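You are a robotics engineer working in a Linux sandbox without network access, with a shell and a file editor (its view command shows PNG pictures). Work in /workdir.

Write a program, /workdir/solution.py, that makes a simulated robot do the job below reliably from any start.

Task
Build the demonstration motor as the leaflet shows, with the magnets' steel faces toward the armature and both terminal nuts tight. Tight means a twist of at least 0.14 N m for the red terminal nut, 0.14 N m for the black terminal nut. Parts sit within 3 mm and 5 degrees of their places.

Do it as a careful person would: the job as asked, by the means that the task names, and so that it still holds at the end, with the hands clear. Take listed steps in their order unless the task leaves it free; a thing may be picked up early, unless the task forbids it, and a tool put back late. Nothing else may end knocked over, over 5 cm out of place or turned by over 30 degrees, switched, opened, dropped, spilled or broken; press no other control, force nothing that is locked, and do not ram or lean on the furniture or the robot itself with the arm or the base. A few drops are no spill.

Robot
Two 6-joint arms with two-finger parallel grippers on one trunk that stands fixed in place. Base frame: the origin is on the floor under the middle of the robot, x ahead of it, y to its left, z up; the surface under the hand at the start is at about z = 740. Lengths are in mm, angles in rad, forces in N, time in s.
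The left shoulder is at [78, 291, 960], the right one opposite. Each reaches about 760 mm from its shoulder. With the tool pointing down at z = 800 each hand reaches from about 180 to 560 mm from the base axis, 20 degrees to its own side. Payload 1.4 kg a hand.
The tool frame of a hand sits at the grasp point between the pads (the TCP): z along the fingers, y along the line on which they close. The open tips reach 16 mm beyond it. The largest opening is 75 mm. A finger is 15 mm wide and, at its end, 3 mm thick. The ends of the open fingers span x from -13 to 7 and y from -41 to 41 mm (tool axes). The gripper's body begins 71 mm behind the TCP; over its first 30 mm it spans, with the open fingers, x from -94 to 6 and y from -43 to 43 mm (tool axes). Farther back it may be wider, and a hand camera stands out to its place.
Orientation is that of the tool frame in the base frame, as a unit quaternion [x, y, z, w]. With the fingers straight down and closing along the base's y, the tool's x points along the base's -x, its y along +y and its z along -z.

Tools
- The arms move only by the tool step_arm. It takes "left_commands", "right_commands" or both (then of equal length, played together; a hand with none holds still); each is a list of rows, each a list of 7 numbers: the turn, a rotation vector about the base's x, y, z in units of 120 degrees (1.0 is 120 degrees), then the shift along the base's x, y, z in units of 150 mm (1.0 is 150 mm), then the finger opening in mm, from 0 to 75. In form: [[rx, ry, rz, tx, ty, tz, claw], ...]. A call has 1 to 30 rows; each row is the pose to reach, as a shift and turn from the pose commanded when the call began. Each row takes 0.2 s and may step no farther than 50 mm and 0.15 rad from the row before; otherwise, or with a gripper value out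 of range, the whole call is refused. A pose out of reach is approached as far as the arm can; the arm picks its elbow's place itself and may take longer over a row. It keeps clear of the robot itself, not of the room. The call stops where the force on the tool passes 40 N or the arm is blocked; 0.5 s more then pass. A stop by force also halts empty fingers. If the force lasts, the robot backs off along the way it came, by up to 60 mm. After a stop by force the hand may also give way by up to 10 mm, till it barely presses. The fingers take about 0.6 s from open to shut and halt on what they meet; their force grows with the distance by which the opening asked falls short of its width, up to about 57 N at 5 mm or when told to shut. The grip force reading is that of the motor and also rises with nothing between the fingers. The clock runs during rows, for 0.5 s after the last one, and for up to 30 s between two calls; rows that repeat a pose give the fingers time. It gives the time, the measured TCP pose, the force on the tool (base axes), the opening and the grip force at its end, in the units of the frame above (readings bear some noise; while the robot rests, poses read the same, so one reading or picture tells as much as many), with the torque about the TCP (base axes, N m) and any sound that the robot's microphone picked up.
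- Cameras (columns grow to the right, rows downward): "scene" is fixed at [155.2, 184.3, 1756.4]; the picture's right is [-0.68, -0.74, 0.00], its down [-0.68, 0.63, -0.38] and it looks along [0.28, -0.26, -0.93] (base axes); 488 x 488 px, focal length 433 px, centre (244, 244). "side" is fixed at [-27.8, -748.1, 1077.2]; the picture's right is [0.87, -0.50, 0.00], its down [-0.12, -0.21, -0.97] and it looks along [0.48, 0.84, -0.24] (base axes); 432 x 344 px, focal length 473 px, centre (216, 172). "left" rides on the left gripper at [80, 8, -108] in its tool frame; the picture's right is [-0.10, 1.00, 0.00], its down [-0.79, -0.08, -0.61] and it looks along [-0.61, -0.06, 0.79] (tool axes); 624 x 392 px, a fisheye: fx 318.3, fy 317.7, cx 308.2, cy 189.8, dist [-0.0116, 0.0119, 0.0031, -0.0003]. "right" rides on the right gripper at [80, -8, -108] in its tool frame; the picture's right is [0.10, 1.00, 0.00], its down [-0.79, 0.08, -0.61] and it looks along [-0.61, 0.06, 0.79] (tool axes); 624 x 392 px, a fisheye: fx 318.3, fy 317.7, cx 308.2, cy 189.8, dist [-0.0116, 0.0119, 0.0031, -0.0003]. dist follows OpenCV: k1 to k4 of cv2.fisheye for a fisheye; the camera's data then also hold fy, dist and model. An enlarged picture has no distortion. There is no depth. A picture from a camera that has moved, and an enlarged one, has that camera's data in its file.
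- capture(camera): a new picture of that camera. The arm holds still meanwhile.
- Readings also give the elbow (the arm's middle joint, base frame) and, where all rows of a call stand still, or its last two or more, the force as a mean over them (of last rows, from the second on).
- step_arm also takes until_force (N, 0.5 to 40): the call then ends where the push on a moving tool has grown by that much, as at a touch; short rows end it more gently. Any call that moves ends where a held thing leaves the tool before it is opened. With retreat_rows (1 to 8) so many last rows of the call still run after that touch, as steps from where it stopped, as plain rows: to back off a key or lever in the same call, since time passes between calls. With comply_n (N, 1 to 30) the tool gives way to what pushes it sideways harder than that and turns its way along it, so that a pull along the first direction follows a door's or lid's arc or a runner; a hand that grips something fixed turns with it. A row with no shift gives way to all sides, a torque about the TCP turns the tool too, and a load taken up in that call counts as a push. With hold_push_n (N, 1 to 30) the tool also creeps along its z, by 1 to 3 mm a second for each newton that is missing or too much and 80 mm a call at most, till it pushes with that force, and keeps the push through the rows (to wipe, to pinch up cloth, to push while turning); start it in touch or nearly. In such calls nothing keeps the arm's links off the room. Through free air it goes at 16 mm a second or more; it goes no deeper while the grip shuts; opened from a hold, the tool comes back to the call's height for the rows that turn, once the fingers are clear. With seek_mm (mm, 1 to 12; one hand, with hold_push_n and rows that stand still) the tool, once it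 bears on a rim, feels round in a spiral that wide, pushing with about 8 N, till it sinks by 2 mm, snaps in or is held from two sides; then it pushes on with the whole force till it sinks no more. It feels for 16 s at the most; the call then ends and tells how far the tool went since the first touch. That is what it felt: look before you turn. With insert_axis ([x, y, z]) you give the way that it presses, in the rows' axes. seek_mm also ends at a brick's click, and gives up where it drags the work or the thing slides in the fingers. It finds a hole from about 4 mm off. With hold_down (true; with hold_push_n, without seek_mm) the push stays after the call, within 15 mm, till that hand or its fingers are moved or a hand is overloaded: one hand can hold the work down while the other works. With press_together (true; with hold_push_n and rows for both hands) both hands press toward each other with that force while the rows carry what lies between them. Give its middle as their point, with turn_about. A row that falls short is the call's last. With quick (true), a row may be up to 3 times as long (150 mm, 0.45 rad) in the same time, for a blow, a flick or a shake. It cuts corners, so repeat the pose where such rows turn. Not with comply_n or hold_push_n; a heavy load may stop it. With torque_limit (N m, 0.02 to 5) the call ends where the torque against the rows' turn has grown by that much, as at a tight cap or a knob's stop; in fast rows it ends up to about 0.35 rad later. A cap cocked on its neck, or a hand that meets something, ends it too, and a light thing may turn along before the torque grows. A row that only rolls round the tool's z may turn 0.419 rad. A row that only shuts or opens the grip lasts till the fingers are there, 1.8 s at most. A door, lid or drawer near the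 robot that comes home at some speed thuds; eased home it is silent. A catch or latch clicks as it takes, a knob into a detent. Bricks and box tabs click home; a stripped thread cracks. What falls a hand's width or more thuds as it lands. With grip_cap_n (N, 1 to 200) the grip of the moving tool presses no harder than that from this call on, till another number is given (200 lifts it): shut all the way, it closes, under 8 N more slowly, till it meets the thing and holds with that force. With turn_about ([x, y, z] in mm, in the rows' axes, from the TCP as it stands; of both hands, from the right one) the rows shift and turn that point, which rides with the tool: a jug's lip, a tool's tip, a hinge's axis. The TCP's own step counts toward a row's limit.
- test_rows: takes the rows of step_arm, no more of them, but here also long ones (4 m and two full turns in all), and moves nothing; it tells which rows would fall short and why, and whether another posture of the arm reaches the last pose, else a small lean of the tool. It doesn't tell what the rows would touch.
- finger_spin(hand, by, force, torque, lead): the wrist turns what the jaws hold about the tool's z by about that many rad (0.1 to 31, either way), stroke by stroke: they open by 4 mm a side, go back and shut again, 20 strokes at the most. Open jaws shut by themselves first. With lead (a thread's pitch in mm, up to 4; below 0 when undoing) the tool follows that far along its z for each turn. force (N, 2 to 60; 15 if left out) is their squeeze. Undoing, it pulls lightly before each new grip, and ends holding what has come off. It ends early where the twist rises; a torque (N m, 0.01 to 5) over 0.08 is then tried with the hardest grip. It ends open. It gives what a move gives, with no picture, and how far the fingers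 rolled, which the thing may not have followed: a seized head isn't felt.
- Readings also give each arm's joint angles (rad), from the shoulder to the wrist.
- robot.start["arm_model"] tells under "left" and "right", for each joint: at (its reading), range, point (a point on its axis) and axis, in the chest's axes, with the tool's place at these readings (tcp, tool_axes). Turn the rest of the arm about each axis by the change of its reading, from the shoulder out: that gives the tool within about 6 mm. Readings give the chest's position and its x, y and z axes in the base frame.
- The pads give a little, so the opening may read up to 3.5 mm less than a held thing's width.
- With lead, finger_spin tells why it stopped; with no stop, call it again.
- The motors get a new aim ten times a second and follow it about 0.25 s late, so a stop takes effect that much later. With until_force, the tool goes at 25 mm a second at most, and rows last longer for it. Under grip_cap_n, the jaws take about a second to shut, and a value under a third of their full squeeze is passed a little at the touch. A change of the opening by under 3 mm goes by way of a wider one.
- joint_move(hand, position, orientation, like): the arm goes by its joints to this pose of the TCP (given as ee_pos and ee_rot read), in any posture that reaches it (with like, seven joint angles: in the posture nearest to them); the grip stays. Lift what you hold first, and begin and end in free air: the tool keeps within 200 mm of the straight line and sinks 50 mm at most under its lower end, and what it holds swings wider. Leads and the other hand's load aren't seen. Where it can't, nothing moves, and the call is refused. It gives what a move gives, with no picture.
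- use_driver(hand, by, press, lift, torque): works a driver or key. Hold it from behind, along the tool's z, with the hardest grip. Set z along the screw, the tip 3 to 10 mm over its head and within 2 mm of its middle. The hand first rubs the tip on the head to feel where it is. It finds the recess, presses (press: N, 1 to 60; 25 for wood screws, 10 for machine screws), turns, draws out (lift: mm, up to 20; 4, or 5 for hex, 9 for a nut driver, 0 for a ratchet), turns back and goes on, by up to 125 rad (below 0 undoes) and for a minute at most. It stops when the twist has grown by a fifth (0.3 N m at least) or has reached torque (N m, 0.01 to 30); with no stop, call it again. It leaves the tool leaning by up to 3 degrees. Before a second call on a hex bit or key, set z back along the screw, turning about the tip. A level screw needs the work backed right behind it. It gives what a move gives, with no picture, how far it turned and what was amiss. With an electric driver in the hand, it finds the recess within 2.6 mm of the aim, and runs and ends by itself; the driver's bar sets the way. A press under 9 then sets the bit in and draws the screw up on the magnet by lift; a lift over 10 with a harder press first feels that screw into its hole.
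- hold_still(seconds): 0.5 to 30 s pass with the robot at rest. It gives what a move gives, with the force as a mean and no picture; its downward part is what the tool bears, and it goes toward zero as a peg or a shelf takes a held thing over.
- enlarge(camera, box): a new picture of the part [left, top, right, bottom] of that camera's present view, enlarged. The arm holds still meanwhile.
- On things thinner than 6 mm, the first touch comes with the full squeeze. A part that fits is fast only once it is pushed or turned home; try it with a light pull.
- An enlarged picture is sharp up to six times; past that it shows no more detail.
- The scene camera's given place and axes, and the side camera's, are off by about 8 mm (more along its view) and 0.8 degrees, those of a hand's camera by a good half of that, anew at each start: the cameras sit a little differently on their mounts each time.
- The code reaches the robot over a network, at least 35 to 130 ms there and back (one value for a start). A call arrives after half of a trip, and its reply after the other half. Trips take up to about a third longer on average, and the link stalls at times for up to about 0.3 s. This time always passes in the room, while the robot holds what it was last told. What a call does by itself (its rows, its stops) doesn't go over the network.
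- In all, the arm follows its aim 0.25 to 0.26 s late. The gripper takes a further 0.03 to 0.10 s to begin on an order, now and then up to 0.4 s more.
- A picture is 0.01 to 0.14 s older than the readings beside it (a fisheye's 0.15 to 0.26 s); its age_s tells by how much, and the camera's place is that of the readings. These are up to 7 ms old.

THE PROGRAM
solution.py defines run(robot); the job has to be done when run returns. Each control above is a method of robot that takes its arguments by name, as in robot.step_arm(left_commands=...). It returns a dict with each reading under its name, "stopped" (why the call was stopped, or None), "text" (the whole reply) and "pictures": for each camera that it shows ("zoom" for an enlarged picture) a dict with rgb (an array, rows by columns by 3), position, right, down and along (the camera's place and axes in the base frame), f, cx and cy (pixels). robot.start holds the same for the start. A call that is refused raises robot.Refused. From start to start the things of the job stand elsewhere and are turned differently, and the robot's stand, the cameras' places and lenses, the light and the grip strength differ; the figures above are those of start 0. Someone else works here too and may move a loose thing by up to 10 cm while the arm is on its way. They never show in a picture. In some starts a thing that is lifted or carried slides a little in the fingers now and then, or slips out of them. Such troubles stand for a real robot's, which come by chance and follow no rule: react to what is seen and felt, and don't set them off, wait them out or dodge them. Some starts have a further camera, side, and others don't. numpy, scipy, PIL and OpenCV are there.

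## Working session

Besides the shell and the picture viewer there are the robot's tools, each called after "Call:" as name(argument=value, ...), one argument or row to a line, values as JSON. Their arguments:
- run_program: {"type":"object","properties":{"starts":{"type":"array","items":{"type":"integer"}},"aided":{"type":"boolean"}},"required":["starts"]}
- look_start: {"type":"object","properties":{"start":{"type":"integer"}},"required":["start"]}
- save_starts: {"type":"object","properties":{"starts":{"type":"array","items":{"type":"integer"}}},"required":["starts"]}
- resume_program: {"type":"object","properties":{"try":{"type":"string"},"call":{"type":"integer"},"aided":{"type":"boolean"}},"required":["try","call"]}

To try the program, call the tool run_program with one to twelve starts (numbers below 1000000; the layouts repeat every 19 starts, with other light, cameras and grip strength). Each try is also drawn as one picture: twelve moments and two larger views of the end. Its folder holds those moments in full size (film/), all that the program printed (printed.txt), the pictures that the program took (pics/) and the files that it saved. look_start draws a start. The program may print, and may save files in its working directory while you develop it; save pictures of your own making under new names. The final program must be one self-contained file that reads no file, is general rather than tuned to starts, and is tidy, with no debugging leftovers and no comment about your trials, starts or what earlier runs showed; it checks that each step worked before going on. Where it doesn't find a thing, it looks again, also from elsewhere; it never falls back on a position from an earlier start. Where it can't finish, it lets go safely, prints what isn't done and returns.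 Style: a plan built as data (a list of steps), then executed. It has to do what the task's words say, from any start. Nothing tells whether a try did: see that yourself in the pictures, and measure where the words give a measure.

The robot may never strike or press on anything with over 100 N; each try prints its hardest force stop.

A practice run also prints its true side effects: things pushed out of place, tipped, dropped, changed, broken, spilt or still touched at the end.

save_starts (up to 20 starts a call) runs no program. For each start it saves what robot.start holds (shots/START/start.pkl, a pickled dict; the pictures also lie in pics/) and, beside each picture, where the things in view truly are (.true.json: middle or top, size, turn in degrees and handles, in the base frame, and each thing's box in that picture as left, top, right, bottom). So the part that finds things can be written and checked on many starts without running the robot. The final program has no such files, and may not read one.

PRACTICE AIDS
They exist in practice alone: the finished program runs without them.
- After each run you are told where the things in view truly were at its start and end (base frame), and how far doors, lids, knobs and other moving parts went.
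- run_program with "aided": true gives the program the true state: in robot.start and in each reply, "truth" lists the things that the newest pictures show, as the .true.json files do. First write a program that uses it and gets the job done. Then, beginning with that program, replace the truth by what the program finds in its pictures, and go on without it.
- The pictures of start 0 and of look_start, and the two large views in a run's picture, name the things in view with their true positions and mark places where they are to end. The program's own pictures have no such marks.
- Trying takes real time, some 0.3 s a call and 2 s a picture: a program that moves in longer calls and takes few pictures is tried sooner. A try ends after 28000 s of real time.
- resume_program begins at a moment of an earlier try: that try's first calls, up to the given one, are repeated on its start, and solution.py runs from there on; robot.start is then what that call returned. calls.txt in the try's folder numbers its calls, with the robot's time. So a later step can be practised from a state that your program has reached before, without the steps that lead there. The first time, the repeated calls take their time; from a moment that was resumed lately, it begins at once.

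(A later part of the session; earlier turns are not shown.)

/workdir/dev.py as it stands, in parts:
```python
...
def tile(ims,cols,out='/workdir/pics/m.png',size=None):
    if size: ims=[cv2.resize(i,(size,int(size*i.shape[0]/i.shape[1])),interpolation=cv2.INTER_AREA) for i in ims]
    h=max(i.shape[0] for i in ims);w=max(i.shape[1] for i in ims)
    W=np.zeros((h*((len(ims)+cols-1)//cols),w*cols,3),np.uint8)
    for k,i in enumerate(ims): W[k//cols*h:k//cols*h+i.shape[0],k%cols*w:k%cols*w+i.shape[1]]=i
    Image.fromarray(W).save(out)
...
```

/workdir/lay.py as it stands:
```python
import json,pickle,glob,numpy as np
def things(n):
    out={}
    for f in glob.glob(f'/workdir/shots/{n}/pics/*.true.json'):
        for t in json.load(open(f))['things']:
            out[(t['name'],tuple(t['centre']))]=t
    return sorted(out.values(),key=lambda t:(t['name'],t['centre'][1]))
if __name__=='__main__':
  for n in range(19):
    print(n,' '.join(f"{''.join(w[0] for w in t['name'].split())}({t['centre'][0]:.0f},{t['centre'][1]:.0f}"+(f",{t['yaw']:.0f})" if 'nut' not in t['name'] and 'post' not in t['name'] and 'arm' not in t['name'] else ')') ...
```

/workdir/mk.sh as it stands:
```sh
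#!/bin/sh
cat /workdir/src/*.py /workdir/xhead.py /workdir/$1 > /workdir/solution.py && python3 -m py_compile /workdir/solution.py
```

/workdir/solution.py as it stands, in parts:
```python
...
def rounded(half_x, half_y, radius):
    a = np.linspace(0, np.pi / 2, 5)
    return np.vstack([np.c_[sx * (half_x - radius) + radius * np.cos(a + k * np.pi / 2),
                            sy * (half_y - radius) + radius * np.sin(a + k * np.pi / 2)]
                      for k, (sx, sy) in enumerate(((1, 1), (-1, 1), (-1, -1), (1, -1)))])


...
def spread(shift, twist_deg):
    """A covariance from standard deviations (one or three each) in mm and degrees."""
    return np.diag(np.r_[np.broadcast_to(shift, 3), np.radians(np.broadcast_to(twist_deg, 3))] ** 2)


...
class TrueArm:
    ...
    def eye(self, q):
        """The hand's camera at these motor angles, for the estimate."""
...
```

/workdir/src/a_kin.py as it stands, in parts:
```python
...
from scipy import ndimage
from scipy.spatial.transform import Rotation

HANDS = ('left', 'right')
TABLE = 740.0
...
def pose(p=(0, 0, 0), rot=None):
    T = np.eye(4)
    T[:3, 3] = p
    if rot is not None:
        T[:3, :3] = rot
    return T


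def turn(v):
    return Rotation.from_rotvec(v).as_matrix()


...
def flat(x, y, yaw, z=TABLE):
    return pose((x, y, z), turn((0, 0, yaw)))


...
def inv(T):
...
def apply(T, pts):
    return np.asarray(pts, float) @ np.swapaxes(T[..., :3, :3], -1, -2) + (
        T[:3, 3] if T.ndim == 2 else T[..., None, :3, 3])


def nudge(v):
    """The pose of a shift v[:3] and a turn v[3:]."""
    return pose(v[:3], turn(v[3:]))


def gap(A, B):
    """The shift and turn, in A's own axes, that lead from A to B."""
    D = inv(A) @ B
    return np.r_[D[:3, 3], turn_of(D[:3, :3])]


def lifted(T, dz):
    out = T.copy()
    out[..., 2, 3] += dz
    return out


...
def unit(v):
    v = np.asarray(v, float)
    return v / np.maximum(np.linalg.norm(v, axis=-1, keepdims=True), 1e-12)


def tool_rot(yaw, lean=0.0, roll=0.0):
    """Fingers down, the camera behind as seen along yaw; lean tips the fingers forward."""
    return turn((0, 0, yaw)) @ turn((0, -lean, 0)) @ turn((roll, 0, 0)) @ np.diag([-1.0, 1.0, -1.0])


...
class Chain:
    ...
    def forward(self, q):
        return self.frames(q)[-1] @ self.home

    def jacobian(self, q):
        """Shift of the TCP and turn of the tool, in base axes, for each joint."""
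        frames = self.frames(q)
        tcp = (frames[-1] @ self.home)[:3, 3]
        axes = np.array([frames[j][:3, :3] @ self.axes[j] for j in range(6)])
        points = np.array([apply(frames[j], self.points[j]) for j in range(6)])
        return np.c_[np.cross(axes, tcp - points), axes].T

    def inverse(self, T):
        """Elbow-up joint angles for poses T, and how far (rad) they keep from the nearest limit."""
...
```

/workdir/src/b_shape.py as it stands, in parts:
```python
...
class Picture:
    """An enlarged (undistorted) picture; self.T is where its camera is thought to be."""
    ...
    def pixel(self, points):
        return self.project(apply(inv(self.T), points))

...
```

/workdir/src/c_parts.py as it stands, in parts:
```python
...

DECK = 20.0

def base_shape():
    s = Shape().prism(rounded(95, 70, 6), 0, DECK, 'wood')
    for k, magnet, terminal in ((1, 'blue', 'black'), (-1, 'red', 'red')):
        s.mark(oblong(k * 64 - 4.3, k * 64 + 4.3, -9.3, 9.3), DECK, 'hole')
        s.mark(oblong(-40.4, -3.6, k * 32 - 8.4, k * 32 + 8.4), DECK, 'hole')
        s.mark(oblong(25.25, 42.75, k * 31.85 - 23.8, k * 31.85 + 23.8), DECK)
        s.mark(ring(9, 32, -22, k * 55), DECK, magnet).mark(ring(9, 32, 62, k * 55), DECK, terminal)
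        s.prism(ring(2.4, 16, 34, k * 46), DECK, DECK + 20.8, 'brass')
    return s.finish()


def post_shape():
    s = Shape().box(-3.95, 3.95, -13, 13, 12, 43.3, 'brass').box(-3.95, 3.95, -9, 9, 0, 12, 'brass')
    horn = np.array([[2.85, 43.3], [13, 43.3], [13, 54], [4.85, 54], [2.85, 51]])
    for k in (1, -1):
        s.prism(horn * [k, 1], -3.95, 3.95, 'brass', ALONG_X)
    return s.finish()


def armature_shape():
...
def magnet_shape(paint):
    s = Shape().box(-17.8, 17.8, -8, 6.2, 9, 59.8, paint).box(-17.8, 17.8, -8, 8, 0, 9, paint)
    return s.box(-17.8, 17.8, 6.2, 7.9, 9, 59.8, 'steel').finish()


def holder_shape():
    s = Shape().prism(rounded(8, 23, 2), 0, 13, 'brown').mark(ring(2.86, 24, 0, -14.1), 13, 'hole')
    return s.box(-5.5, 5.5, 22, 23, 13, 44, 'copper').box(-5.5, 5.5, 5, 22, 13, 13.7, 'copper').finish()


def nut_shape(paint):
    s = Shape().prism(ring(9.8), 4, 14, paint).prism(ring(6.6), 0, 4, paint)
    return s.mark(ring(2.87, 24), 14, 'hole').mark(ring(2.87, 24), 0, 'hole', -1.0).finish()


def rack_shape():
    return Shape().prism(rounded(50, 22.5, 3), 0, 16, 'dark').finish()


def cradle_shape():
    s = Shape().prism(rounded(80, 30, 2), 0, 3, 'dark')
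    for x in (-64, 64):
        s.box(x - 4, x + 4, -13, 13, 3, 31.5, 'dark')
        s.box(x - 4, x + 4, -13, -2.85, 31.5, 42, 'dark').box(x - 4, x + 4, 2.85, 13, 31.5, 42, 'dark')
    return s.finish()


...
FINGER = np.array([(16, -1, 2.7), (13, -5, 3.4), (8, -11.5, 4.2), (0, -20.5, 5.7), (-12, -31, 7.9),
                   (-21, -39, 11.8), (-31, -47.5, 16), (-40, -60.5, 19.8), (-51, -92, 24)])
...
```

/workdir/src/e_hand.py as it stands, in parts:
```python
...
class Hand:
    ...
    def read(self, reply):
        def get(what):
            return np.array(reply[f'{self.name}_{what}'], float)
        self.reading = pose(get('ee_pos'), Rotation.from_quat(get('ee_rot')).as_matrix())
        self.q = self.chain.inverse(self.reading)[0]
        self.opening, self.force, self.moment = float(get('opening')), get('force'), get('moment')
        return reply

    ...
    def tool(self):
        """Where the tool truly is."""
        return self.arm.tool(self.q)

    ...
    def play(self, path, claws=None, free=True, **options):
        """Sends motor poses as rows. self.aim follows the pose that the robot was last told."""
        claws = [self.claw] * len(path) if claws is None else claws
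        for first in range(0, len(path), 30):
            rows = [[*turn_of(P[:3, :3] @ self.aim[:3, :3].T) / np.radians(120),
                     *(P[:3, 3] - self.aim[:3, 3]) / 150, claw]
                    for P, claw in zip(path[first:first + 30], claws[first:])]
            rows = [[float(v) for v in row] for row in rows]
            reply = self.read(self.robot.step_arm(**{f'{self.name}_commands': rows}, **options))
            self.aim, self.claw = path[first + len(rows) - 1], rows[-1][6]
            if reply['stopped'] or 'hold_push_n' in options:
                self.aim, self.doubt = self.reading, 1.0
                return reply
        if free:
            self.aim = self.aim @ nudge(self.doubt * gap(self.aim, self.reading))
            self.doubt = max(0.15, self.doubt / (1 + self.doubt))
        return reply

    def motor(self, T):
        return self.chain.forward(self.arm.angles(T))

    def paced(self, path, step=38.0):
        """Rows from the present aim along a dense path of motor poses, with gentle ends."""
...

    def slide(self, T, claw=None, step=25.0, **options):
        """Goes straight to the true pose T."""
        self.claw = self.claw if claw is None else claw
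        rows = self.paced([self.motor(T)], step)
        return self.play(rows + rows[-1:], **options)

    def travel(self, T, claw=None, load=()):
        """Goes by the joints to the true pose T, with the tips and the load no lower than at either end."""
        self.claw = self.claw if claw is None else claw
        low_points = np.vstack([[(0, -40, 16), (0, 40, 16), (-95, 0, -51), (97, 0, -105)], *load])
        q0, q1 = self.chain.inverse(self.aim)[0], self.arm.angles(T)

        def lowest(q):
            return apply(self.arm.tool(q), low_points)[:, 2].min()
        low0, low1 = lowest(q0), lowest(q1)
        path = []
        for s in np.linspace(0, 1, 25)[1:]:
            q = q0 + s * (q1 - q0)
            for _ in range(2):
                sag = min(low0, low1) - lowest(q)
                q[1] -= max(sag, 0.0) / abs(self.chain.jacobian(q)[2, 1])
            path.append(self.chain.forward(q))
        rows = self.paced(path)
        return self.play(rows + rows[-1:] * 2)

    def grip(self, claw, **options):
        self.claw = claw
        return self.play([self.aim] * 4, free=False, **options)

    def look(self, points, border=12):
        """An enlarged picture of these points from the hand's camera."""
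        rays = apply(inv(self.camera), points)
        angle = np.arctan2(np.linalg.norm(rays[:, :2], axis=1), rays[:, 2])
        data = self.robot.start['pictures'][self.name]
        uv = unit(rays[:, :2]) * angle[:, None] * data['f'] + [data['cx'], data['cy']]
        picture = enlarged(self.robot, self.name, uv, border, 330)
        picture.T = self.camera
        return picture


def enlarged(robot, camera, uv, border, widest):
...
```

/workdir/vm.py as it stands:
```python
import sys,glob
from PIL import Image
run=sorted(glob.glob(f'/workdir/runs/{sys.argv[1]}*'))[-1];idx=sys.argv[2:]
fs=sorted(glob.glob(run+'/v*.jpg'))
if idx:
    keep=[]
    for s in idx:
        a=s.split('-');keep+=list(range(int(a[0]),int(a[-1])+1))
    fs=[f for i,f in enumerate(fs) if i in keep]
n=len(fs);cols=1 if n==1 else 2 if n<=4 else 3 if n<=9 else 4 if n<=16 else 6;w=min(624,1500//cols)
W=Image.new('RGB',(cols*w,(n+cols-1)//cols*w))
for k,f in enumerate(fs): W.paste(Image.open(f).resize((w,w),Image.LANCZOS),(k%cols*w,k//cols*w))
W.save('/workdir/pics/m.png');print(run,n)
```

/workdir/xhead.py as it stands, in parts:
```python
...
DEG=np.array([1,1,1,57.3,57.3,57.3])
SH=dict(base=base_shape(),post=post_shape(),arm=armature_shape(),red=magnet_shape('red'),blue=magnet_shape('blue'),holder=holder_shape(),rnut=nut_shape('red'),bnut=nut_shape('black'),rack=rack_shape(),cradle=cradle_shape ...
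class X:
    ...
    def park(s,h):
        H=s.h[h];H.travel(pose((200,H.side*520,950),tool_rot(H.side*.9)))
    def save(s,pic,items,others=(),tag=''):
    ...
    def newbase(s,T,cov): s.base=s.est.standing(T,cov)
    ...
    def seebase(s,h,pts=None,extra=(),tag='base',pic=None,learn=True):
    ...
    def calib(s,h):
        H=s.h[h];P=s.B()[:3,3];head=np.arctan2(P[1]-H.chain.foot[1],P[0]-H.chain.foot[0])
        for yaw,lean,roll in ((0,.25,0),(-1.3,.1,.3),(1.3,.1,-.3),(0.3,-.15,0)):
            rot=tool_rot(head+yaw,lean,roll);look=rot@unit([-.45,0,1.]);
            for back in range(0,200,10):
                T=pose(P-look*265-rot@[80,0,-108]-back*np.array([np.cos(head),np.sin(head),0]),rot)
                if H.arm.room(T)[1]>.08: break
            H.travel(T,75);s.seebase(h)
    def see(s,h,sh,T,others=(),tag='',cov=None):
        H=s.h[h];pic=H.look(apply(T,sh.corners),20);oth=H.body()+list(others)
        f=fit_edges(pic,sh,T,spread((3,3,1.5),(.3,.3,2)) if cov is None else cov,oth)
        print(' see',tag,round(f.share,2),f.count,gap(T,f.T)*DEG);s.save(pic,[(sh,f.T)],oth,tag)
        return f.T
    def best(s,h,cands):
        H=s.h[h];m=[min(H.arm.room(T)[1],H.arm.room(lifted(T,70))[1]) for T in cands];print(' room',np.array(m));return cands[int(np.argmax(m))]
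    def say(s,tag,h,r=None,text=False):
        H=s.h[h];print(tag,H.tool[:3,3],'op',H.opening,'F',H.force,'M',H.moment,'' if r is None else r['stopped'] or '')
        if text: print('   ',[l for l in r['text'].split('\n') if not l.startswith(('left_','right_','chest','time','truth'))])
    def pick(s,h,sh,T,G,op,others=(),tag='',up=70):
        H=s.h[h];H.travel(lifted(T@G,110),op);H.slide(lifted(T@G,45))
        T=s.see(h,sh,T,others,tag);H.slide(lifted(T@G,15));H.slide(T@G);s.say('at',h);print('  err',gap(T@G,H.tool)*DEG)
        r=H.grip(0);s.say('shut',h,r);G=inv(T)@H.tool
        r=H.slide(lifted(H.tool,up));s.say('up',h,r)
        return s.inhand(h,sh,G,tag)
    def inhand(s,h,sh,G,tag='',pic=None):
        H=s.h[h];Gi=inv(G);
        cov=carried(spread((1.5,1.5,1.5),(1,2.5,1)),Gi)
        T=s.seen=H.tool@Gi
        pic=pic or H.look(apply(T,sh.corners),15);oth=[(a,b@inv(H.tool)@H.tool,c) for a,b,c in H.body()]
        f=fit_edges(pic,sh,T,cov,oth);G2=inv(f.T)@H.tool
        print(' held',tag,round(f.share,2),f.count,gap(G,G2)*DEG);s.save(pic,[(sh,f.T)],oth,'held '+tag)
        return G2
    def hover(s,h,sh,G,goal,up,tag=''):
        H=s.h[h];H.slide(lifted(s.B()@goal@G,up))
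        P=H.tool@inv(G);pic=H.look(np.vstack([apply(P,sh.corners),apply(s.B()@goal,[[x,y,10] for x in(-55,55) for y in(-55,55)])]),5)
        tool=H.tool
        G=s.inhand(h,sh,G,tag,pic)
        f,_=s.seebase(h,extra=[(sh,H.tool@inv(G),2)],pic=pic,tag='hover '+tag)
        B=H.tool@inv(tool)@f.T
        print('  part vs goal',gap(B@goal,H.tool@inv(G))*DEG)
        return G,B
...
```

Call:
run_program(
  starts=[7],
  aided=true,
)

```text
start 7: the program ran to its end; ended at 115 s after 55 calls; force stops 0; side effects: none; picture: runs/010_start7/film.png
truly, at the start (base frame, mm): motor base middle [398.0, -11.0, 760.0], turned 4.0 degrees; armature middle [640.0, 165.0, 774.0], turned -90.0 degrees; bearing post middle [520.0, 180.0, 771.0], turned -90.0 degrees; red field magnet middle [508.0, -272.0, 770.0], turned -46.0 degrees; brush holder middle [618.0, -187.0, 762.0], turned -8.0 degrees; bearing post middle [520.0, 120.0, 771.0], turned -90.0 degrees; blue field magnet middle [396.0, -314.0, 770.0], turned -153.0 degrees; brush holder middle [559.0, -122.0, 762.0], turned 11.0 degrees; red terminal nut middle [551.0, -209.0, 747.0], turned 174.0 degrees; black terminal nut middle [474.0, -136.0, 747.0], turned -135.0 degrees
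truly, at the end (base frame, mm): motor base middle [398.0, -11.0, 760.0], turned 4.0 degrees; armature middle [640.0, 165.0, 774.0], turned -90.0 degrees; bearing post middle [332.0, -22.0, 789.0], turned -176.0 degrees; red field magnet middle [508.0, -272.0, 770.0], turned -46.0 degrees; brush holder middle [618.0, -187.0, 762.0], turned -8.0 degrees; bearing post middle [520.0, 120.0, 771.0], turned -90.0 degrees; blue field magnet middle [396.0, -314.0, 770.0], turned -153.0 degrees; brush holder middle [559.0, -122.0, 762.0], turned 11.0 degrees; red terminal nut middle [551.0, -209.0, 747.0], turned 174.0 degrees; black terminal nut middle [474.0, -136.0, 747.0], turned -135.0 degrees; leaflet middle [845.0, -71.0, 873.0], turned -90.0 degrees
2]
  after [-1.16  0.65  6.34 -0.14  0.6   0.01]
 room [ 0.02 -0.8 ]
 see post 0.67 103 [-1.2  -3.36  3.61 -0.05  0.31  0.33]
at [509.69 171.35 791.48] op 29.9 F [-1.1  0.4 -0.4] M [-0.02  0.01  0.  ] 
  err [ 7.05 -9.57 -3.91  0.09  0.84  1.12]
shut [510.67 177.59 790.03] op 7.6 F [ 0.3 -1.1  0.5] M [ 0.01  0.04 -0.04] 
up [505.42 175.29 856.  ] op 7.6 F [-6.7  2.1 -1.3] M [-0.01 -0.04  0.  ] 
 held post 0.63 49 [ 0.26  2.27 -0.52  0.64  1.55 -0.82]
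 room [-0.45  0.38]
 held post 0.43 73 [-0.24 -1.43  0.42 -1.78 -0.1  -1.9 ]
 base left 0.77 340 [-0.45 -0.13  0.87  0.16 -0.28 -0.1 ]
  part vs goal [ 3.89  4.34 22.51  0.01 -1.83 -1.92]
  start [ 4.15  3.29 17.44 -0.39 -0.25 -0.5 ]
seek [327.59 -13.8  806.13] op 7.6 F [-1.2 -0.3 10.2] M [-0.11  0.01 -0.03] 
    ["left joints allow a turn about the tool's z of: [1.571, -2.618]", 'the left tool went since the first touch: [-0.1, -0.5, -0.3]']
  end [ 2.04  3.5  15.87  0.45  1.59 -1.29]
 held post in 0.71 49 [0.04 1.61 0.24 1.85 0.02 1.01]
open [324.45  -8.79 790.32] op 29.7 F [-0.8  0.7  1.8] M [ 0.03 -0.02  0.02] 
up [320.77  -3.02 813.83] op 29.7 F [-0.4  0.  -0.3] M [-0.02 -0.02 -0.02] 
 base left 0.87 420 [ 0.5   1.09  0.11  0.08 -0.1   0.11]
 see placed 0.53 57 [-5.93  2.87  0.31 -0.01 -0.06  3.41]
 room [-0.22 -0.68]
 see post 0.74 71 [-1.24 -2.32  4.8   0.15 -0.4  -1.72]
at [502.59 106.56 809.67] op 29.7 F [-1.3 -0.9  6.6] M [ 0.13 -0.04 -0.02] 
  err [ 14.47 -15.55 -20.8   -0.23   0.79   6.05]
shut [502.69 109.44 789.86] op 0.2 F [-2.4  0.3 -0.9] M [0.05 0.07 0.01] 
up [497.38  99.92 850.26] op 0.2 F [-0.8 -0.5 -1.6] M [-0.1  -0.15  0.04] 
 held post 0.22 96 [ 1.19 -4.46  1.31  0.09 -0.52  0.03]
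 room [-0.14  0.11]
 held post 0.07 91 [-0.89  0.36 -0.82 -1.18  1.41  0.14]
 base left 0.88 420 [ 0.26 -0.54 -0.4  -0.02 -0.02 -0.07]
  part vs goal [ 8.23  7.25 23.6   1.25 -0.62 -2.99]
  start [ 7.62  6.06 12.85 -0.18 -0.05 -3.15]
seek [439.18   2.54 773.59] op 0.2 F [-4.3  1.3  8.7] M [-0.02  0.01 -0.03] 
    ["left joints allow a turn about the tool's z of: [1.222, -2.967]", 'the left tool went since the first touch: [0.2, -0.4, 0.1]']
  end [  5.51   5.05 -14.82  -1.02   0.88  -3.09]
 held post in 0.24 84 [ 0.12  1.59 -0.06 -1.58  1.36 -0.14]
open [451.88   0.11 775.29] op 29.9 F [ 1.4 -1.   7.8] M [0.02 0.17 0.05] 
up [453.48   0.64 794.15] op 29.9 F [ 0.1 -0.2  0.1] M [-0.03  0.   -0.01] 
 base left 0.88 420 [ 0.79  0.06 -0.12 -0.08  0.01  0.03]
 see placed 0.35 95 [-1.07  3.32  0.35 -0.04 -1.01  0.7 ]
```

```bash
cd /workdir; head -20 runs/010_start7/printed.txt; head -c 1500 runs/010_start7/calls.txt; python3 vm.py 010
```

```text
 base left 0.87 420 [ -1.94 -12.89  -1.71  -1.52   0.38   4.67]
 base left 0.89 420 [-4.55  2.03 -0.87 -0.35 -0.1  -0.17]
 base left 0.88 420 [ 2.63  2.46 -0.07  0.02  0.15  0.33]
 base left 0.89 420 [-1.    3.03 -0.87  0.06  0.24  0.07]
table [349.32  93.83 754.45] op 0.0 F [0.5 0.2 0.5] M [ 0.01  0.02 -0.02] stopped in row 16 (left hand): the force on the tool changed by as much as was asked; the commanded pose now lies on the row's line, as far along as the tool got
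    ["left joints allow a turn about the tool's z of: [2.269, -1.92]", "stopped in row 16 (left hand): the force on the tool changed by as much as was asked; the commanded pose now lies on the row's line, as far along as the tool got"]
  over [-1.45 -1.    1.55  0.06 -0.07  0.  ]
  after [ 1.66  0.31  4.6  -0.03  0.68  0.01]
deck [334.43  28.38 777.26] op 0.0 F [-0.3  0.1  0.7] M [ 0.   -0.03 -0.04] stopped in row 15 (left hand): the force on the tool changed by as much as was asked; the commanded pose now lies on the row's line, as far along as the tool got
    ["left joints allow a turn about the tool's z of: [2.269, -1.745]", "stopped in row 15 (left hand): the force on the tool changed by as much as was asked; the commanded pose now lies on the row's line, as far along as the tool got"]
  over [-0.6  -0.39 -1.26 -0.15 -0.12  0.12]
  after [-1.16  0.65  6.34 -0.14  0.6   0.01]
 room [ 0.02 -0.8 ]
 see post 0.67 103 [-1.2  -3.36  3.61 -0.05  0.31  0.33]
at [509.69 171.35 791.48] op 29.9 F [-1.1  0.4 -0.4] M [-0.02  0.01  0.  ] 
  err [ 7.05 -9.57 -3.91  0.09  0.84  1.12]
shut [510.67 177.59 790.03] op 7.6 F [ 0.3 -1.1  0.5] M [ 0.01  0.04 -0.04] 
up [505.42 175.29 856.  ] op 7.6 F [-6.7  2.1 -1.3] M [-0.01 -0.04  0.  ] 
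 held post 0.63 49 [ 0.26  2.27 -0.52  0.64  1.55 -0.82]
 room [-0.45  0.38]
1 2.8 s step_arm
2 6.4 s step_arm
3 6.4 s enlarge
4 9.8 s step_arm
5 9.8 s enlarge
6 15.3 s step_arm
7 15.4 s enlarge
8 18.4 s step_arm
9 18.5 s enlarge
10 20.4 s step_arm
11 22.0 s step_arm
12 25.7 s step_arm
13 27.3 s step_arm
14 28.8 s step_arm
15 30.4 s step_arm
16 33.9 s step_arm
17 35.5 s step_arm
18 37.5 s step_arm
19 39.1 s step_arm
20 39.1 s enlarge
21 40.5 s step_arm
22 41.7 s step_arm
23 43.6 s step_arm
24 45.2 s step_arm
25 45.2 s enlarge
26 48.9 s step_arm
27 50.4 s step_arm
28 50.5 s enlarge
29 51.8 s step_arm
30 68.7 s step_arm
31 68.8 s enlarge
32 70.4 s step_arm
33 71.7 s step_arm
34 71.9 s enlarge
35 72.1 s enlarge
36 73.5 s step_arm
37 76.3 s step_arm
38 77.8 s step_arm
39 77.9 s enlarge
40 79.3 s step_arm
41 80.4 s step_arm
42 82.0 s step_arm
43 83.5 s step_arm
44 83.6 s enlarge
45 87.3 s step_arm
46 88.8 s step_arm
47 88.9 s enlarge
48 90.2 s step_arm
49 109.8 s step_arm
50 109.8 s enlarge
51 111.4 s step_arm
52 113.0 s step_arm
53 113.0 s enlarge
54 113.2 s enlarge
55 114.6 s step_arm
/workdir/runs/010_start7 18
```

View /workdir/pics/m.png

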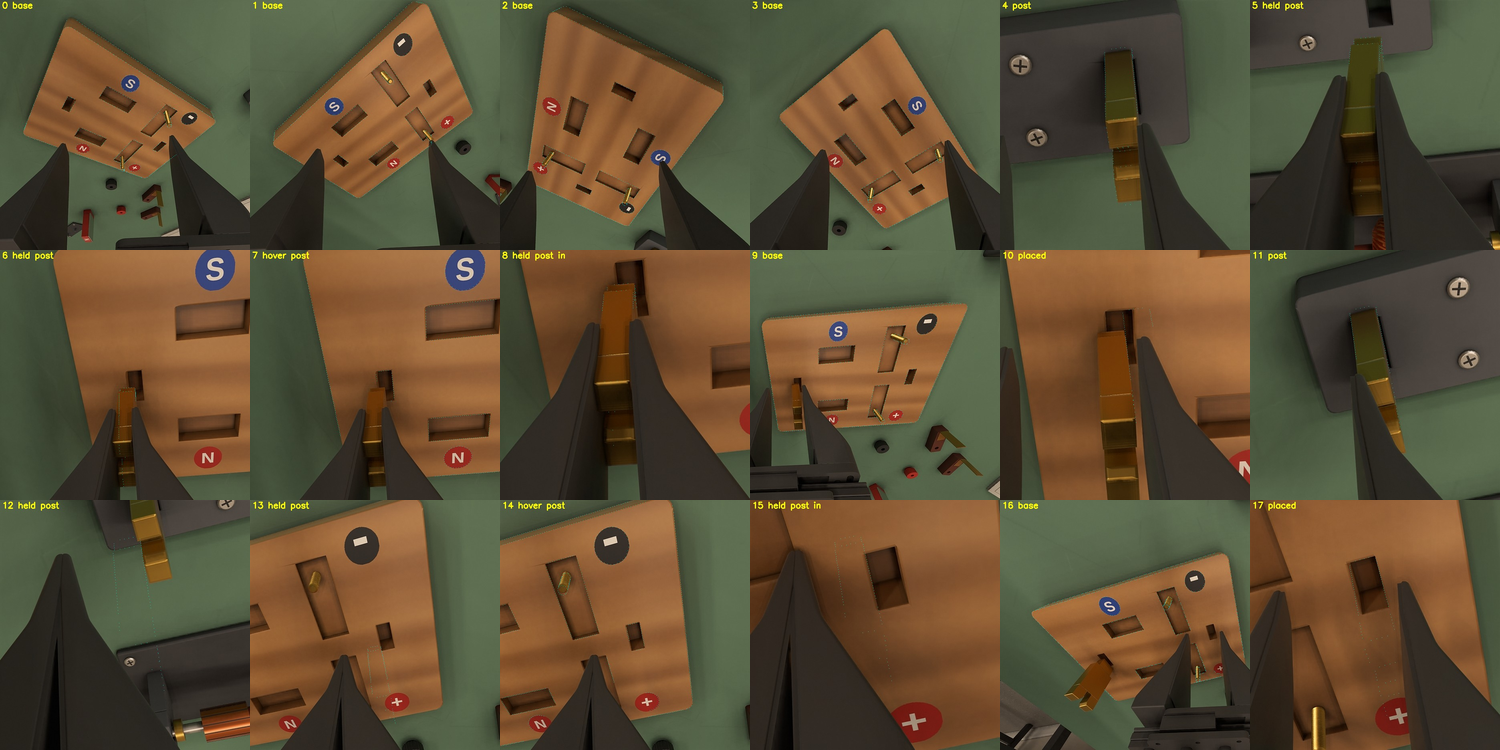

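```bash
cd /workdir
python3 - <<'E'
import json,glob,pickle,numpy as np
from lay import things
exec(open('/workdir/dev.py').read())
for n in range(19):
    allt=[t for f in glob.glob(f'shots/{n}/pics/*.true.json') for t in json.load(open(f))['things'] if 'leaf' in t['name']]
    st=pickle.load(open(f'shots/{n}/start.pkl','rb'));p=Picture(st['pictures']['scene'])
    X,Y=np.meshgrid(np.arange(0,1100,4),np.arange(-900,900,4),indexing='ij');uv=p.pixel(np.stack([X,Y,0*X+740],-1))
    im=cv2.remap(p.rgb,uv.astype(np.float32),None,cv2.INTER_LINEAR)[::-1,::-1].copy()
    for x in (200,750): im[(1096-x)//4,::3]=(255,0,0)
    globals().setdefault('ims',[]).append(im)
    if allt: print(n,allt[0])
tile(ims,4,size=380)
E
```

```text
(no output)
```

View /workdir/pics/m.png

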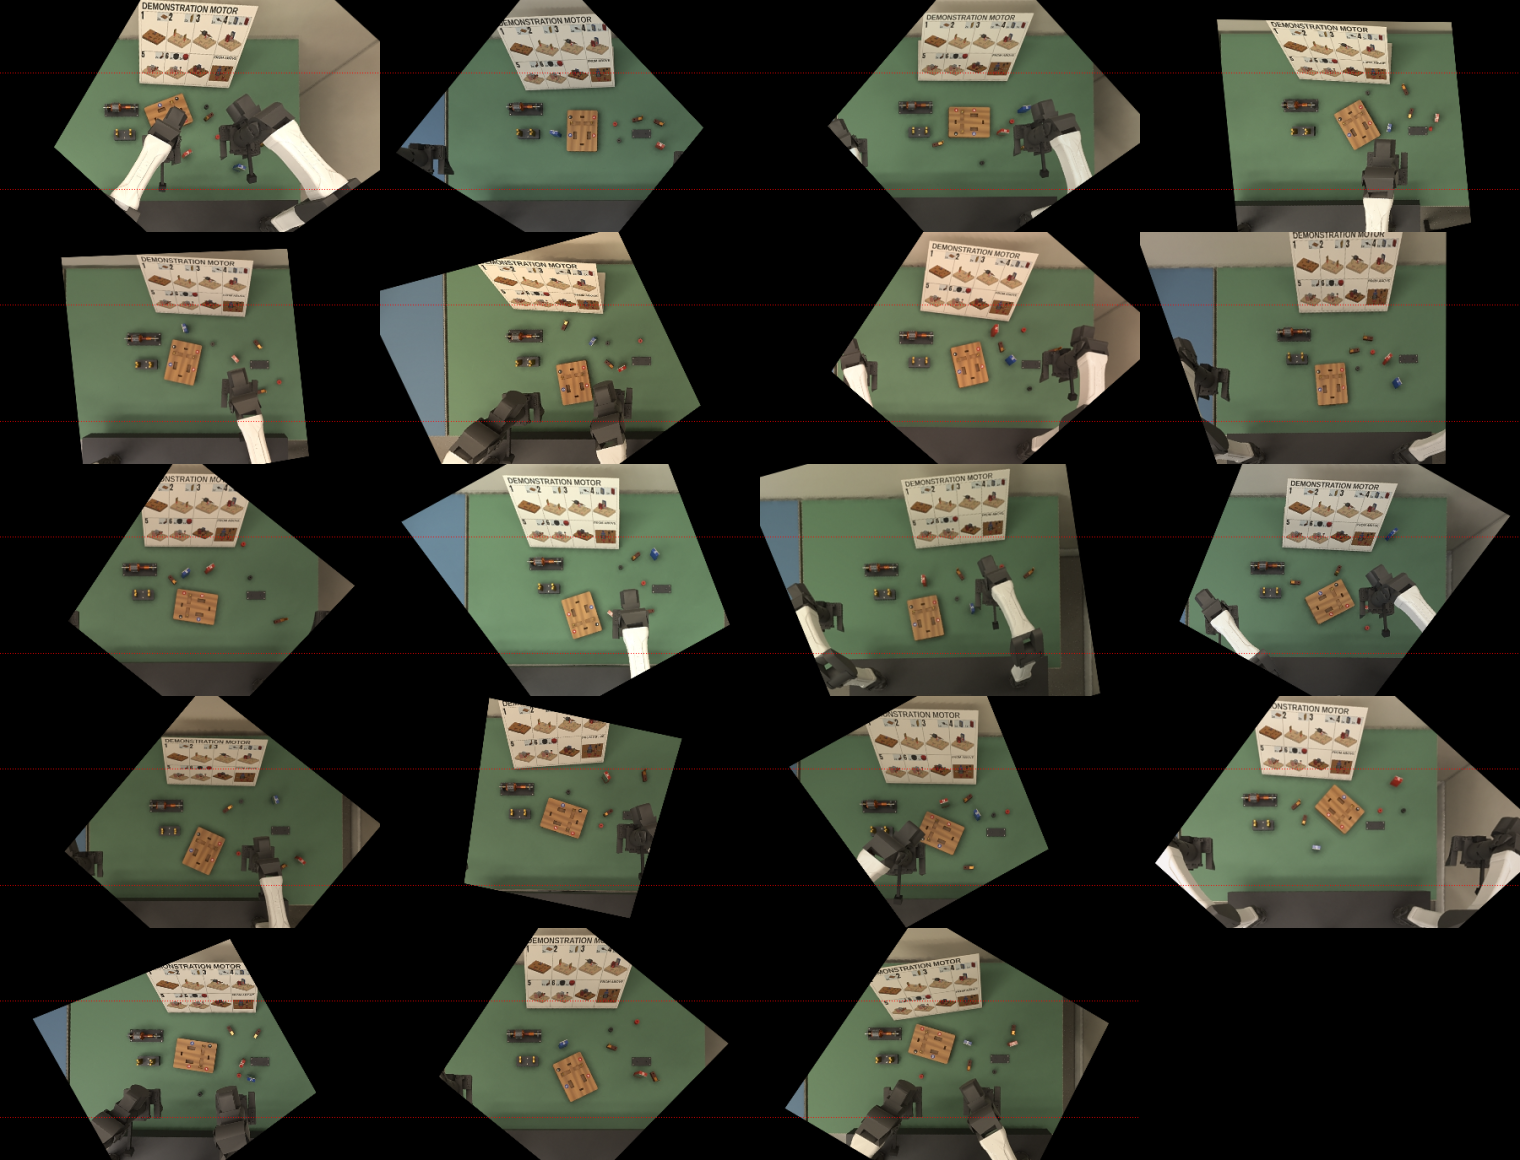

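```bash
cd /workdir
python3 - <<'E'
s=open('src/c_parts.py').read()
s=s.replace("DECK = 20.0","DECK = 22.0").replace("rounded(95, 70, 6), 0, DECK","rounded(95, 70, 6), 2, DECK").replace("DECK + 20.8","DECK + 19.5")
s+='''

def gripper_points():
    """Points all over the gripper, and how each shifts with half the grip's width and half the opening."""
    points, inner = [], []
    for z in (16, 13, 9, 4, -2, -8, -15, -23, -32, -41, -51):
        back, thick = (np.interp(-z, -FINGER[:, 0], FINGER[:, k]) for k in (1, 2))
        for x in np.linspace(back, 6.2, int((6.2 - back) / (5 + 0.15 * (16 - z))) + 2):
            for side in (1, -1):
                points += [(x, 0, z), (x, side * thick, z)]
                inner += [(side, 0), (0, side)]
    body = [(x, y, -60) for x in np.linspace(-95, 8, 7) for y in np.linspace(-46, 46, 7)]
    body += [(x, y, z) for x in (-97, 10) for y in (-50, 0, 50) for z in (-85, -110)]
    body += [(x, y, z) for x in (65, 81, 97) for y in (-22, 0, 22) for z in (-103, -135)]
    return np.array(points + body, float), np.array(inner + [(0, 0)] * len(body), float)


GRIPPER, GRIPPER_SHIFT = gripper_points()


def gripper(width, opening):
    """Points on all that the fingers sweep from that opening to that width."""
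    return GRIPPER + np.outer(GRIPPER_SHIFT @ [width / 2, opening / 2], [0, 1, 0])


def grips(point, yaws, width, cost=0.0, leans=range(-180, 180, 15), pad=(-1, 0, 10)):
    """Tool poses, in a part's frame, that put a point of the pads on a point of the part."""
    rots = [tool_rot(np.radians(yaw), np.radians(lean)) for yaw in yaws for lean in leans]
    return [(pose(point - rot @ pad, rot), width, cost) for rot in rots]


def tipped(x_deg, y_deg):
    return pose(rot=turn((0, np.radians(y_deg), 0)) @ turn((np.radians(x_deg), 0, 0)))


class Kind:
    """A sort of part: its shape, ways to grip it, turns that change nothing, and ways it can lie."""

    def __init__(self, name, shape, ways=(), twins=(np.eye(4),), rests=((0, 0),)):
        self.name, self.shape, self.twins = name, shape, np.array(twins)
        self.tools = np.array([self.twins @ G for G, _, _ in ways])
        self.widths = np.array([width for _, width, _ in ways], float)
        self.costs = np.array([cost for _, _, cost in ways])
        self.rests = [lifted(T, -apply(T, shape.corners)[:, 2].min()) for T in (tipped(*r) for r in rests)]
        hull = ConvexHull(shape.corners)
        self.outline = shape.corners[hull.vertices]


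def turns_about(axis, count):
    return [pose(rot=turn(np.array(axis) * 2 * np.pi * k / count)) for k in range(count)]


def magnet_kind(paint):
    ways = grips((0, 0, 42), (90, -90), 35.6) + grips((0, 0, 42), (0, 180), 16, 0.2)
    for y in (-4, 4):
        ways += grips((0, y, 44), (90, -90), 35.6, 0.6)
    return Kind(f'{paint} magnet', magnet_shape(paint), ways, rests=((0, 0), (90, 0), (-90, 0), (0, 90), (0, -90)))


def nut_kind(paint):
    ways = grips((0, 0, 9.5), (0,), 19.6, leans=(0,), pad=(0, 0, 10))
    for z, cost in ((9.5, 0.1), (12.0, 0.5)):
        ways += grips((0, 0, z), (0,), 19.6, cost, [a for a in range(-175, 180, 10) if abs(a) > 10])
    return Kind(f'{paint} nut', nut_shape(paint), ways, turns_about((0, 0, 1), 24), ((0, 0), (90, 0), (180, 0)))


def holder_kind():
    ways = grips((0, 0, 11), (0, 180), 46, 0.5)
    for y in (-12, -3, 6):
        ways += grips((0, y, 11), (90, -90), 16, 0.02 * abs(y + 3))
        ways += grips((0, y, 13.5), (90, -90), 16, 0.7, range(-45, 50, 15))
    for x in (-3, 3):
        ways += grips((x, 0, 8), (0, 180), 46, 1.0)
    return Kind('brush holder', holder_shape(), ways, rests=((0, 0), (0, 90), (0, -90), (-90, 0), (-214.6, 0)))


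def post_kind():
    ways = grips((0, 0, 33), (90,), 7.9) + grips((0, 0, 33), (0,), 26, 0.3)
    for x in (-6, 6):
        ways += grips((x, 0, 33), (0,), 26, 1.0)
    return Kind('post', post_shape(), ways, turns_about((0, 0, 1), 2), ((0, 0), (0, 90), (90, 0)))


BASE = Kind('base', base_shape(), grips((-14, 0, DECK + 0.5), (0, 180), 47.2, leans=range(-15, 35, 15)))
ARMATURE = Kind('armature', armature_shape(), grips((-18, 0, -3), (0, 180), 40, leans=range(-45, 50, 15)),
                turns_about((1, 0, 0), 36))
POST, HOLDER = post_kind(), holder_kind()
RED_MAGNET, BLUE_MAGNET = magnet_kind('red'), magnet_kind('blue')
RED_NUT, BLACK_NUT = nut_kind('red'), nut_kind('black')
RACK, CRADLE = rack_shape(), cradle_shape()
'''
open('src/c_parts.py','w').write(s)
s=open('src/a_kin.py').read()
s=s.replace("from scipy.spatial.transform","from scipy.spatial import ConvexHull\nfrom scipy.spatial.transform")
open('src/a_kin.py','w').write(s)
E
cat > src/d_relief.py <<'E'


# ----------------------------------------------------------------------------
# A height map of the table, for keeping the gripper clear of things
# ----------------------------------------------------------------------------

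MAP_CORNER, MAP_SIZE = np.array([60, -760]), np.array([860, 1420])


class Relief:
    def __init__(self, items, ground=None):
        self.height = np.zeros(MAP_SIZE, np.uint8) if ground is None else ground.copy()
        self.widened = {}
        for shape, T in items:
            for normals, offsets, corners, _ in shape.solids:
                self.stamp(normals @ T[:3, :3].T, offsets + normals @ T[:3, :3].T @ T[:3, 3] + 0.4, apply(T, corners))

    def stamp(self, normals, offsets, corners):
        low = np.clip(corners[:, :2].min(0) - MAP_CORNER - 1, 0, MAP_SIZE).astype(int)
        high = np.clip(corners[:, :2].max(0) - MAP_CORNER + 2, 0, MAP_SIZE).astype(int)
        cells = np.moveaxis(np.mgrid[low[0]:high[0], low[1]:high[1]], 0, -1) + MAP_CORNER
        rise = np.where(np.abs(normals[:, 2]) < 1e-4, 1e-4, normals[:, 2])
        z = (offsets - cells @ normals[:, :2].T) / rise
        top, bottom = z[..., rise > 0].min(-1), z[..., rise < 0].max(-1)
        patch = self.height[low[0]:high[0], low[1]:high[1]]
        np.maximum(patch, np.where(top > bottom, np.clip(top - TABLE, 0, 255), 0).astype(np.uint8), out=patch)

    def under(self, points, margin):
        """The highest thing within the margin round each point, as a height in the base frame."""
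        if margin not in self.widened:
            disc = cv2.getStructuringElement(cv2.MORPH_ELLIPSE, (2 * margin + 1, 2 * margin + 1))
            self.widened[margin] = cv2.dilate(self.height, disc)
        i, j = (np.clip(points[..., k] - MAP_CORNER[k] + 0.5, 0, MAP_SIZE[k] - 1).astype(int) for k in (0, 1))
        return TABLE + self.widened[margin][i, j]

    def clearance(self, points, margin):
        return (points[..., 2] - self.under(points, margin)).min(-1)
E
cat > src/f_plan.py <<'E'


# ----------------------------------------------------------------------------
# Choosing grips
# ----------------------------------------------------------------------------

HOVER = 45.0
PLAY_TO_TAKE, PLAY_TO_LEAVE = 16.0, 9.0
NEVER = 1e3


def reach_cost(hand, tools):
    """What it costs an arm to work at these true poses, and just above them."""
    room = np.minimum(hand.arm.room(tools)[1], hand.arm.room(lifted(tools, HOVER))[1])
    lean = np.arccos(np.clip(-tools[..., 2, 2], -1, 1))
    return np.where(room < 0.05, NEVER, np.maximum(0, (0.25 - room) / 0.13) ** 2 + 1.5 * lean ** 2)


def crowding_cost(relief, tools, widths, play):
    """What it costs to have the gripper, that much wider open than the widths, at these poses."""
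    cost = np.full(tools.shape[:-2], NEVER)
    steep = tools[..., 2, 2] < -0.55
    for width in np.unique(widths):
        chosen = steep & (widths == width)
        points = apply(tools[chosen], gripper(width, min(width + play, 75)))
        tight, snug, roomy = (relief.clearance(points, margin) for margin in (1, 4, 8))
        cost[chosen] = np.where(tight < 1, NEVER, 1.0 * (snug < 1) + 0.4 * (roomy < 1) + 0.3 * (tight < 2))
    return cost


def grip_costs(hands, kind, T, relief, play):
    """The cost of each hand, grip and twin for a part at T."""
    tools = T @ kind.tools
    reach = np.array([reach_cost(hand, tools) for hand in hands])
    useful = (reach < NEVER).any(0)
    crowding = np.full(useful.shape, NEVER)
    widths = np.broadcast_to(kind.widths[:, None], useful.shape)
    crowding[useful] = crowding_cost(relief, tools[useful], widths[useful], play)
    return reach + crowding + kind.costs[:, None] / 2
E
python3 - <<'E'
s=open('src/e_hand.py').read()
a=s.index("        if free:\n");b=s.index("    def motor")
s=s[:a]+'''        if free:
            miss = gap(self.aim, self.reading)
            self.doubt = max(self.doubt, 0.8 * (np.linalg.norm(miss[:3]) > 4))
            self.aim = self.aim @ nudge(self.doubt * miss)
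            self.doubt = max(0.2, self.doubt / (1 + self.doubt))
        return reply

'''+s[b:]
a=s.index("    def slide");b=s.index("    def grip")
s=s[:a]+'''    def slide(self, T, claw=None, step=25.0, **options):
        """Goes straight to the true pose T."""
        self.claw = self.claw if claw is None else claw
        rows = self.paced([self.motor(T)], step)
        return self.play(rows + rows[-1:], **options)

    def settle(self, T, within, tries=3):
        """Goes to T, and again till the readings are that near to it across the table."""
        for _ in range(tries):
            self.slide(T)
            miss = self.tool[:3, 3] - T[:3, 3]
            if np.linalg.norm(miss * [1, 1, 0.5]) < within:
                break

    def raised(self, q, height):
        """Motor angles with the tool higher: straight up as far as the arm reaches, then from the shoulder."""
        if height <= 0:
            return q
        steps = np.linspace(0, height, 12)
        poses = np.repeat(self.chain.forward(q)[None], len(steps), 0)
        poses[:, 2, 3] += steps
        angles, room = self.chain.inverse(poses)
        k = int(np.cumprod(room[1:] > min(0.06, room[0]) - 1e-3).sum())
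        q = angles[k] if k else q.copy()
        q[1] -= (height - steps[k]) / abs(self.chain.jacobian(q)[2, 1])
        return q

    def route(self, q0, q1, points, relief, margin=14, headroom=12):
        """Motor angles from q0 to q1 that lift these points of the tool over what stands on the table."""
        line = [q0 + s * (q1 - q0) for s in np.linspace(0, 1, 31)]
        lift, path = np.zeros(len(line)), line
        for _ in range(3):
            tools = np.array([self.arm.tool(q) for q in path])
            need = ndimage.maximum_filter1d(lift + headroom - relief.clearance(apply(tools, points), margin), 3)
            need = np.minimum(np.maximum.accumulate(need), np.maximum.accumulate(need[::-1])[::-1])
            if (need < lift + 2).all():
                break
            lift = np.clip(np.maximum(lift, need), 0, 160)
            path = [self.raised(q, h) for q, h in zip(line, lift)]
        up = [self.raised(q0, h) for h in np.linspace(0, lift[0], 6)[1:-1]]
        down = [self.raised(q1, h) for h in np.linspace(lift[-1], 0, 6)[1:]]
        return up + path + down, lift.max()

    def travel(self, T, relief, claw=None, load=np.zeros((0, 3))):
        """Goes by the joints to the true pose T, over whatever is in the way."""
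        claw = self.claw if claw is None else claw
        points = np.vstack([gripper(0, max(claw, self.opening)), load])
        path, _ = self.route(self.chain.inverse(self.aim)[0], self.arm.angles(T), points, relief)
        rows = self.paced([self.chain.forward(q) for q in path])
        rows += rows[-1:] * 2
        return self.play(rows, [self.claw if k < 3 < len(rows) - 4 else claw for k in range(len(rows))])

'''+s[b:]
open('src/e_hand.py','w').write(s)
s=open('xhead.py').read()
a=s.index("    def best(");b=s.index("    def say(")
s=s[:a]+'''    def setup(s):
        s.newbase(s.get('motor base'),spread((1,1,.05),(.02,.02,1)))
        s.P=dict(post0=(POST,s.get('bearing post',0,744)),post1=(POST,s.get('bearing post',1,744)),arm=(ARMATURE,s.get('armature',0,774)),red=(RED_MAGNET,s.get('red field magnet')),blue=(BLUE_MAGNET,s.get('blue field magnet')),
          h0=(HOLDER,s.get('brush holder',0)),h1=(HOLDER,s.get('brush holder',1)),rnut=(RED_NUT,s.get('red terminal nut')),bnut=(BLACK_NUT,s.get('black terminal nut')))
        c=(s.P['post0'][1][:3,3]+s.P['post1'][1][:3,3])/2
        s.fix=[(RACK,flat(*c[:2],-np.pi/2)),(CRADLE,lifted(s.P['arm'][1],-34))]
    def relief(s,but=None):
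        return Relief(s.fix+[(BASE.shape,s.B())]+[(sh,s.B()@T) for sh,T in s.on]+[(k.shape,T) for n,(k,T) in s.P.items() if n!=but])
    def choose(s,name,goal,only=None,hands=HANDS):
        kind,T=s.P[name];hs=[s.h[h] for h in hands];rel=s.relief(name)
        a=grip_costs(hs,kind,T,rel,PLAY_TO_TAKE);b=grip_costs(hs,kind,s.B()@goal,rel,PLAY_TO_LEAVE)
        tot=a.min(2)+b.min(2)
        if only is not None: tot[:,[i for i in range(tot.shape[1]) if i not in only]]=NEVER
        h,g=np.unravel_index(tot.argmin(),tot.shape);i,j=a[h,g].argmin(),b[h,g].argmin()
        print('choose',name,hands[h],g,i,j,'cost',a[h,g,i].round(2),b[h,g,j].round(2),'z',kind.tools[g,0][:3,2],'w',kind.widths[g])
        assert tot.min()<NEVER
        return hands[h],kind.tools[g,i],goal@kind.twins[j]@inv(kind.twins[i]),kind.widths[g]
'''+s[b:]
s=s.replace("H.travel(pose((200,H.side*520,950),tool_rot(H.side*.9)))","H.travel(pose((200,H.side*520,950),tool_rot(H.side*.9)),s.relief())").replace("H.travel(T,75)","H.travel(T,s.relief(),75)")
s=s.replace("H.travel(lifted(T@G,110),op);H.slide(lifted(T@G,45))","H.travel(lifted(T@G,HOVER),s.relief(),op)").replace("H.slide(lifted(T@G,15));H.slide(T@G)","H.settle(lifted(T@G,22),1.5);H.slide(T@G)").replace("up=70","up=35")
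s=s.replace("H=s.h[h];H.slide(lifted(s.B()@goal@G,up))","H=s.h[h];H.travel(lifted(s.B()@goal@G,HOVER),s.relief(),load=apply(inv(G),sh.p[::5]));H.slide(lifted(s.B()@goal@G,up))")
s=s.replace("SH=dict(base=base_shape(),post=post_shape(),arm=armature_shape(),red=magnet_shape('red'),blue=magnet_shape('blue'),holder=holder_shape(),rnut=nut_shape('red'),bnut=nut_shape('black'),rack=rack_shape(),cradle=cradle_shape())","SH=dict(base=BASE.shape)")
s=s.replace("('left_','right_','chest','time','truth')","('left_','right_','chest','time','truth','left joints','right joints')")
s+='''
GOAL=dict(post0=flat(64,0,0,DECK-12),post1=flat(-64,0,0,DECK-12),arm=flat(0,0,0,DECK+33.8),blue=flat(-22,32,np.pi,DECK-8),red=flat(-22,-32,0,DECK-8),h0=flat(34,-31.85,0,DECK-3),h1=flat(34,31.85,np.pi,DECK-3),rnut=flat(34,-46,0,DECK+10),bnut=flat(34,46,0,DECK+10))
def down(H):
    return [float(v) for v in unit(H.motor(lifted(H.tool,-5))[:3,3]-H.motor(H.tool)[:3,3])]
'''
open('xhead.py','w').write(s)
E
cat > x5.py <<'E'
def run(robot):
    x=X(robot);x.setup()
    for h,o in (('right','left'),('left','right')):
        x.park(o);x.calib(h)
    last='left'
    for name,up in (('post1',12),('post0',12),('arm',11),('blue',8),('red',8),('h1',23),('h0',23)):
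        kind,T=x.P[name];sh=kind.shape
        h,G,goal,w=x.choose(name,GOAL[name]);H=x.h[h]
        if h!=last: x.park(last);last=h
        G=x.pick(h,sh,T,G,w+PLAY_TO_TAKE,[(a,b,0) for a,b in x.fix],name);del x.P[name]
        G,B=x.hover(h,sh,G,goal,up+8,name)
        H.settle(lifted(B@goal@G,up+3),.8);print('  start',gap(B@GOAL[name],H.tool@inv(G)@inv(goal)@GOAL[name])*DEG)
        r=H.play([H.aim]*3,hold_push_n=12,seek_mm=3,insert_axis=down(H));x.say('seek',h,r,True);print('  end',gap(B@GOAL[name],H.tool@inv(G)@inv(goal)@GOAL[name])*DEG,r['time'])
        G=x.inhand(h,sh,G,name+' in')
        r=H.grip(w+PLAY_TO_LEAVE);x.say('open',h,r)
        r=H.slide(lifted(H.tool,HOVER));x.say('up',h,r)
        f,pic=x.seebase(h,extra=[(sh,B@goal,2)]);x.see(h,sh,x.B()@goal,[(SH['base'],x.B(),0)]+[(a,x.B()@b,0) for a,b in x.on],'placed')
        x.on.append((sh,goal))
    x.park(last)
E
./mk.sh x5.py; cat > t1.py <<'E'
exec(open('solution.py').read())
import json
from lay import things
class R: pass
r=R();r.start=pickle.load(open('shots/7/start.pkl','rb'));r.start['truth']=things(7)
x=X(r);x.setup()
for name in GOAL:
    t=time.time()
    try: h,G,goal,w=x.choose(name,GOAL[name])
    except AssertionError: print('none')
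    x.on.append((x.P.pop(name)[0].shape,GOAL[name]));print(time.time()-t)
H=x.h['left'];t=time.time();p,l=H.route(H.q,H.arm.angles(pose((450,100,790),tool_rot(0))),gripper(0,40),x.relief());print(l,time.time()-t,len(GRIPPER))
E
python3 t1.py
```

```text
choose post0 left 13 0 1 cost 0.1 0.16 z [ 0.    0.26 -0.97] w 7.9
0.019979476928710938
choose post1 left 13 0 1 cost 0.1 0.1 z [ 0.    0.26 -0.97] w 7.9
0.016885757446289062
choose arm left 3 3 0 cost 0.41 0.0 z [ 0.  0. -1.] w 40.0
0.018117427825927734
choose blue right 132 0 0 cost 1.54 0.3 z [ 0.  0. -1.] w 35.6
0.01786065101623535
choose red right 109 0 0 cost 0.4 0.8 z [ 0.    0.26 -0.97] w 35.6
0.017464160919189453
choose h0 right 14 0 0 cost 0.66 1000.66 z [ 0.5   0.   -0.87] w 46.0
none
0.017714500427246094
choose h1 right 14 0 0 cost 0.66 2000.25 z [ 0.5   0.   -0.87] w 46.0
none
0.017221689224243164
choose rnut right 0 6 5 cost 0.0 0.4 z [ 0.  0. -1.] w 19.6
0.025995731353759766
choose bnut right 17 3 9 cost 0.15 0.68 z [-0.26  0.   -0.97] w 19.6
0.026337146759033203
0.0 0.035936832427978516 315
```

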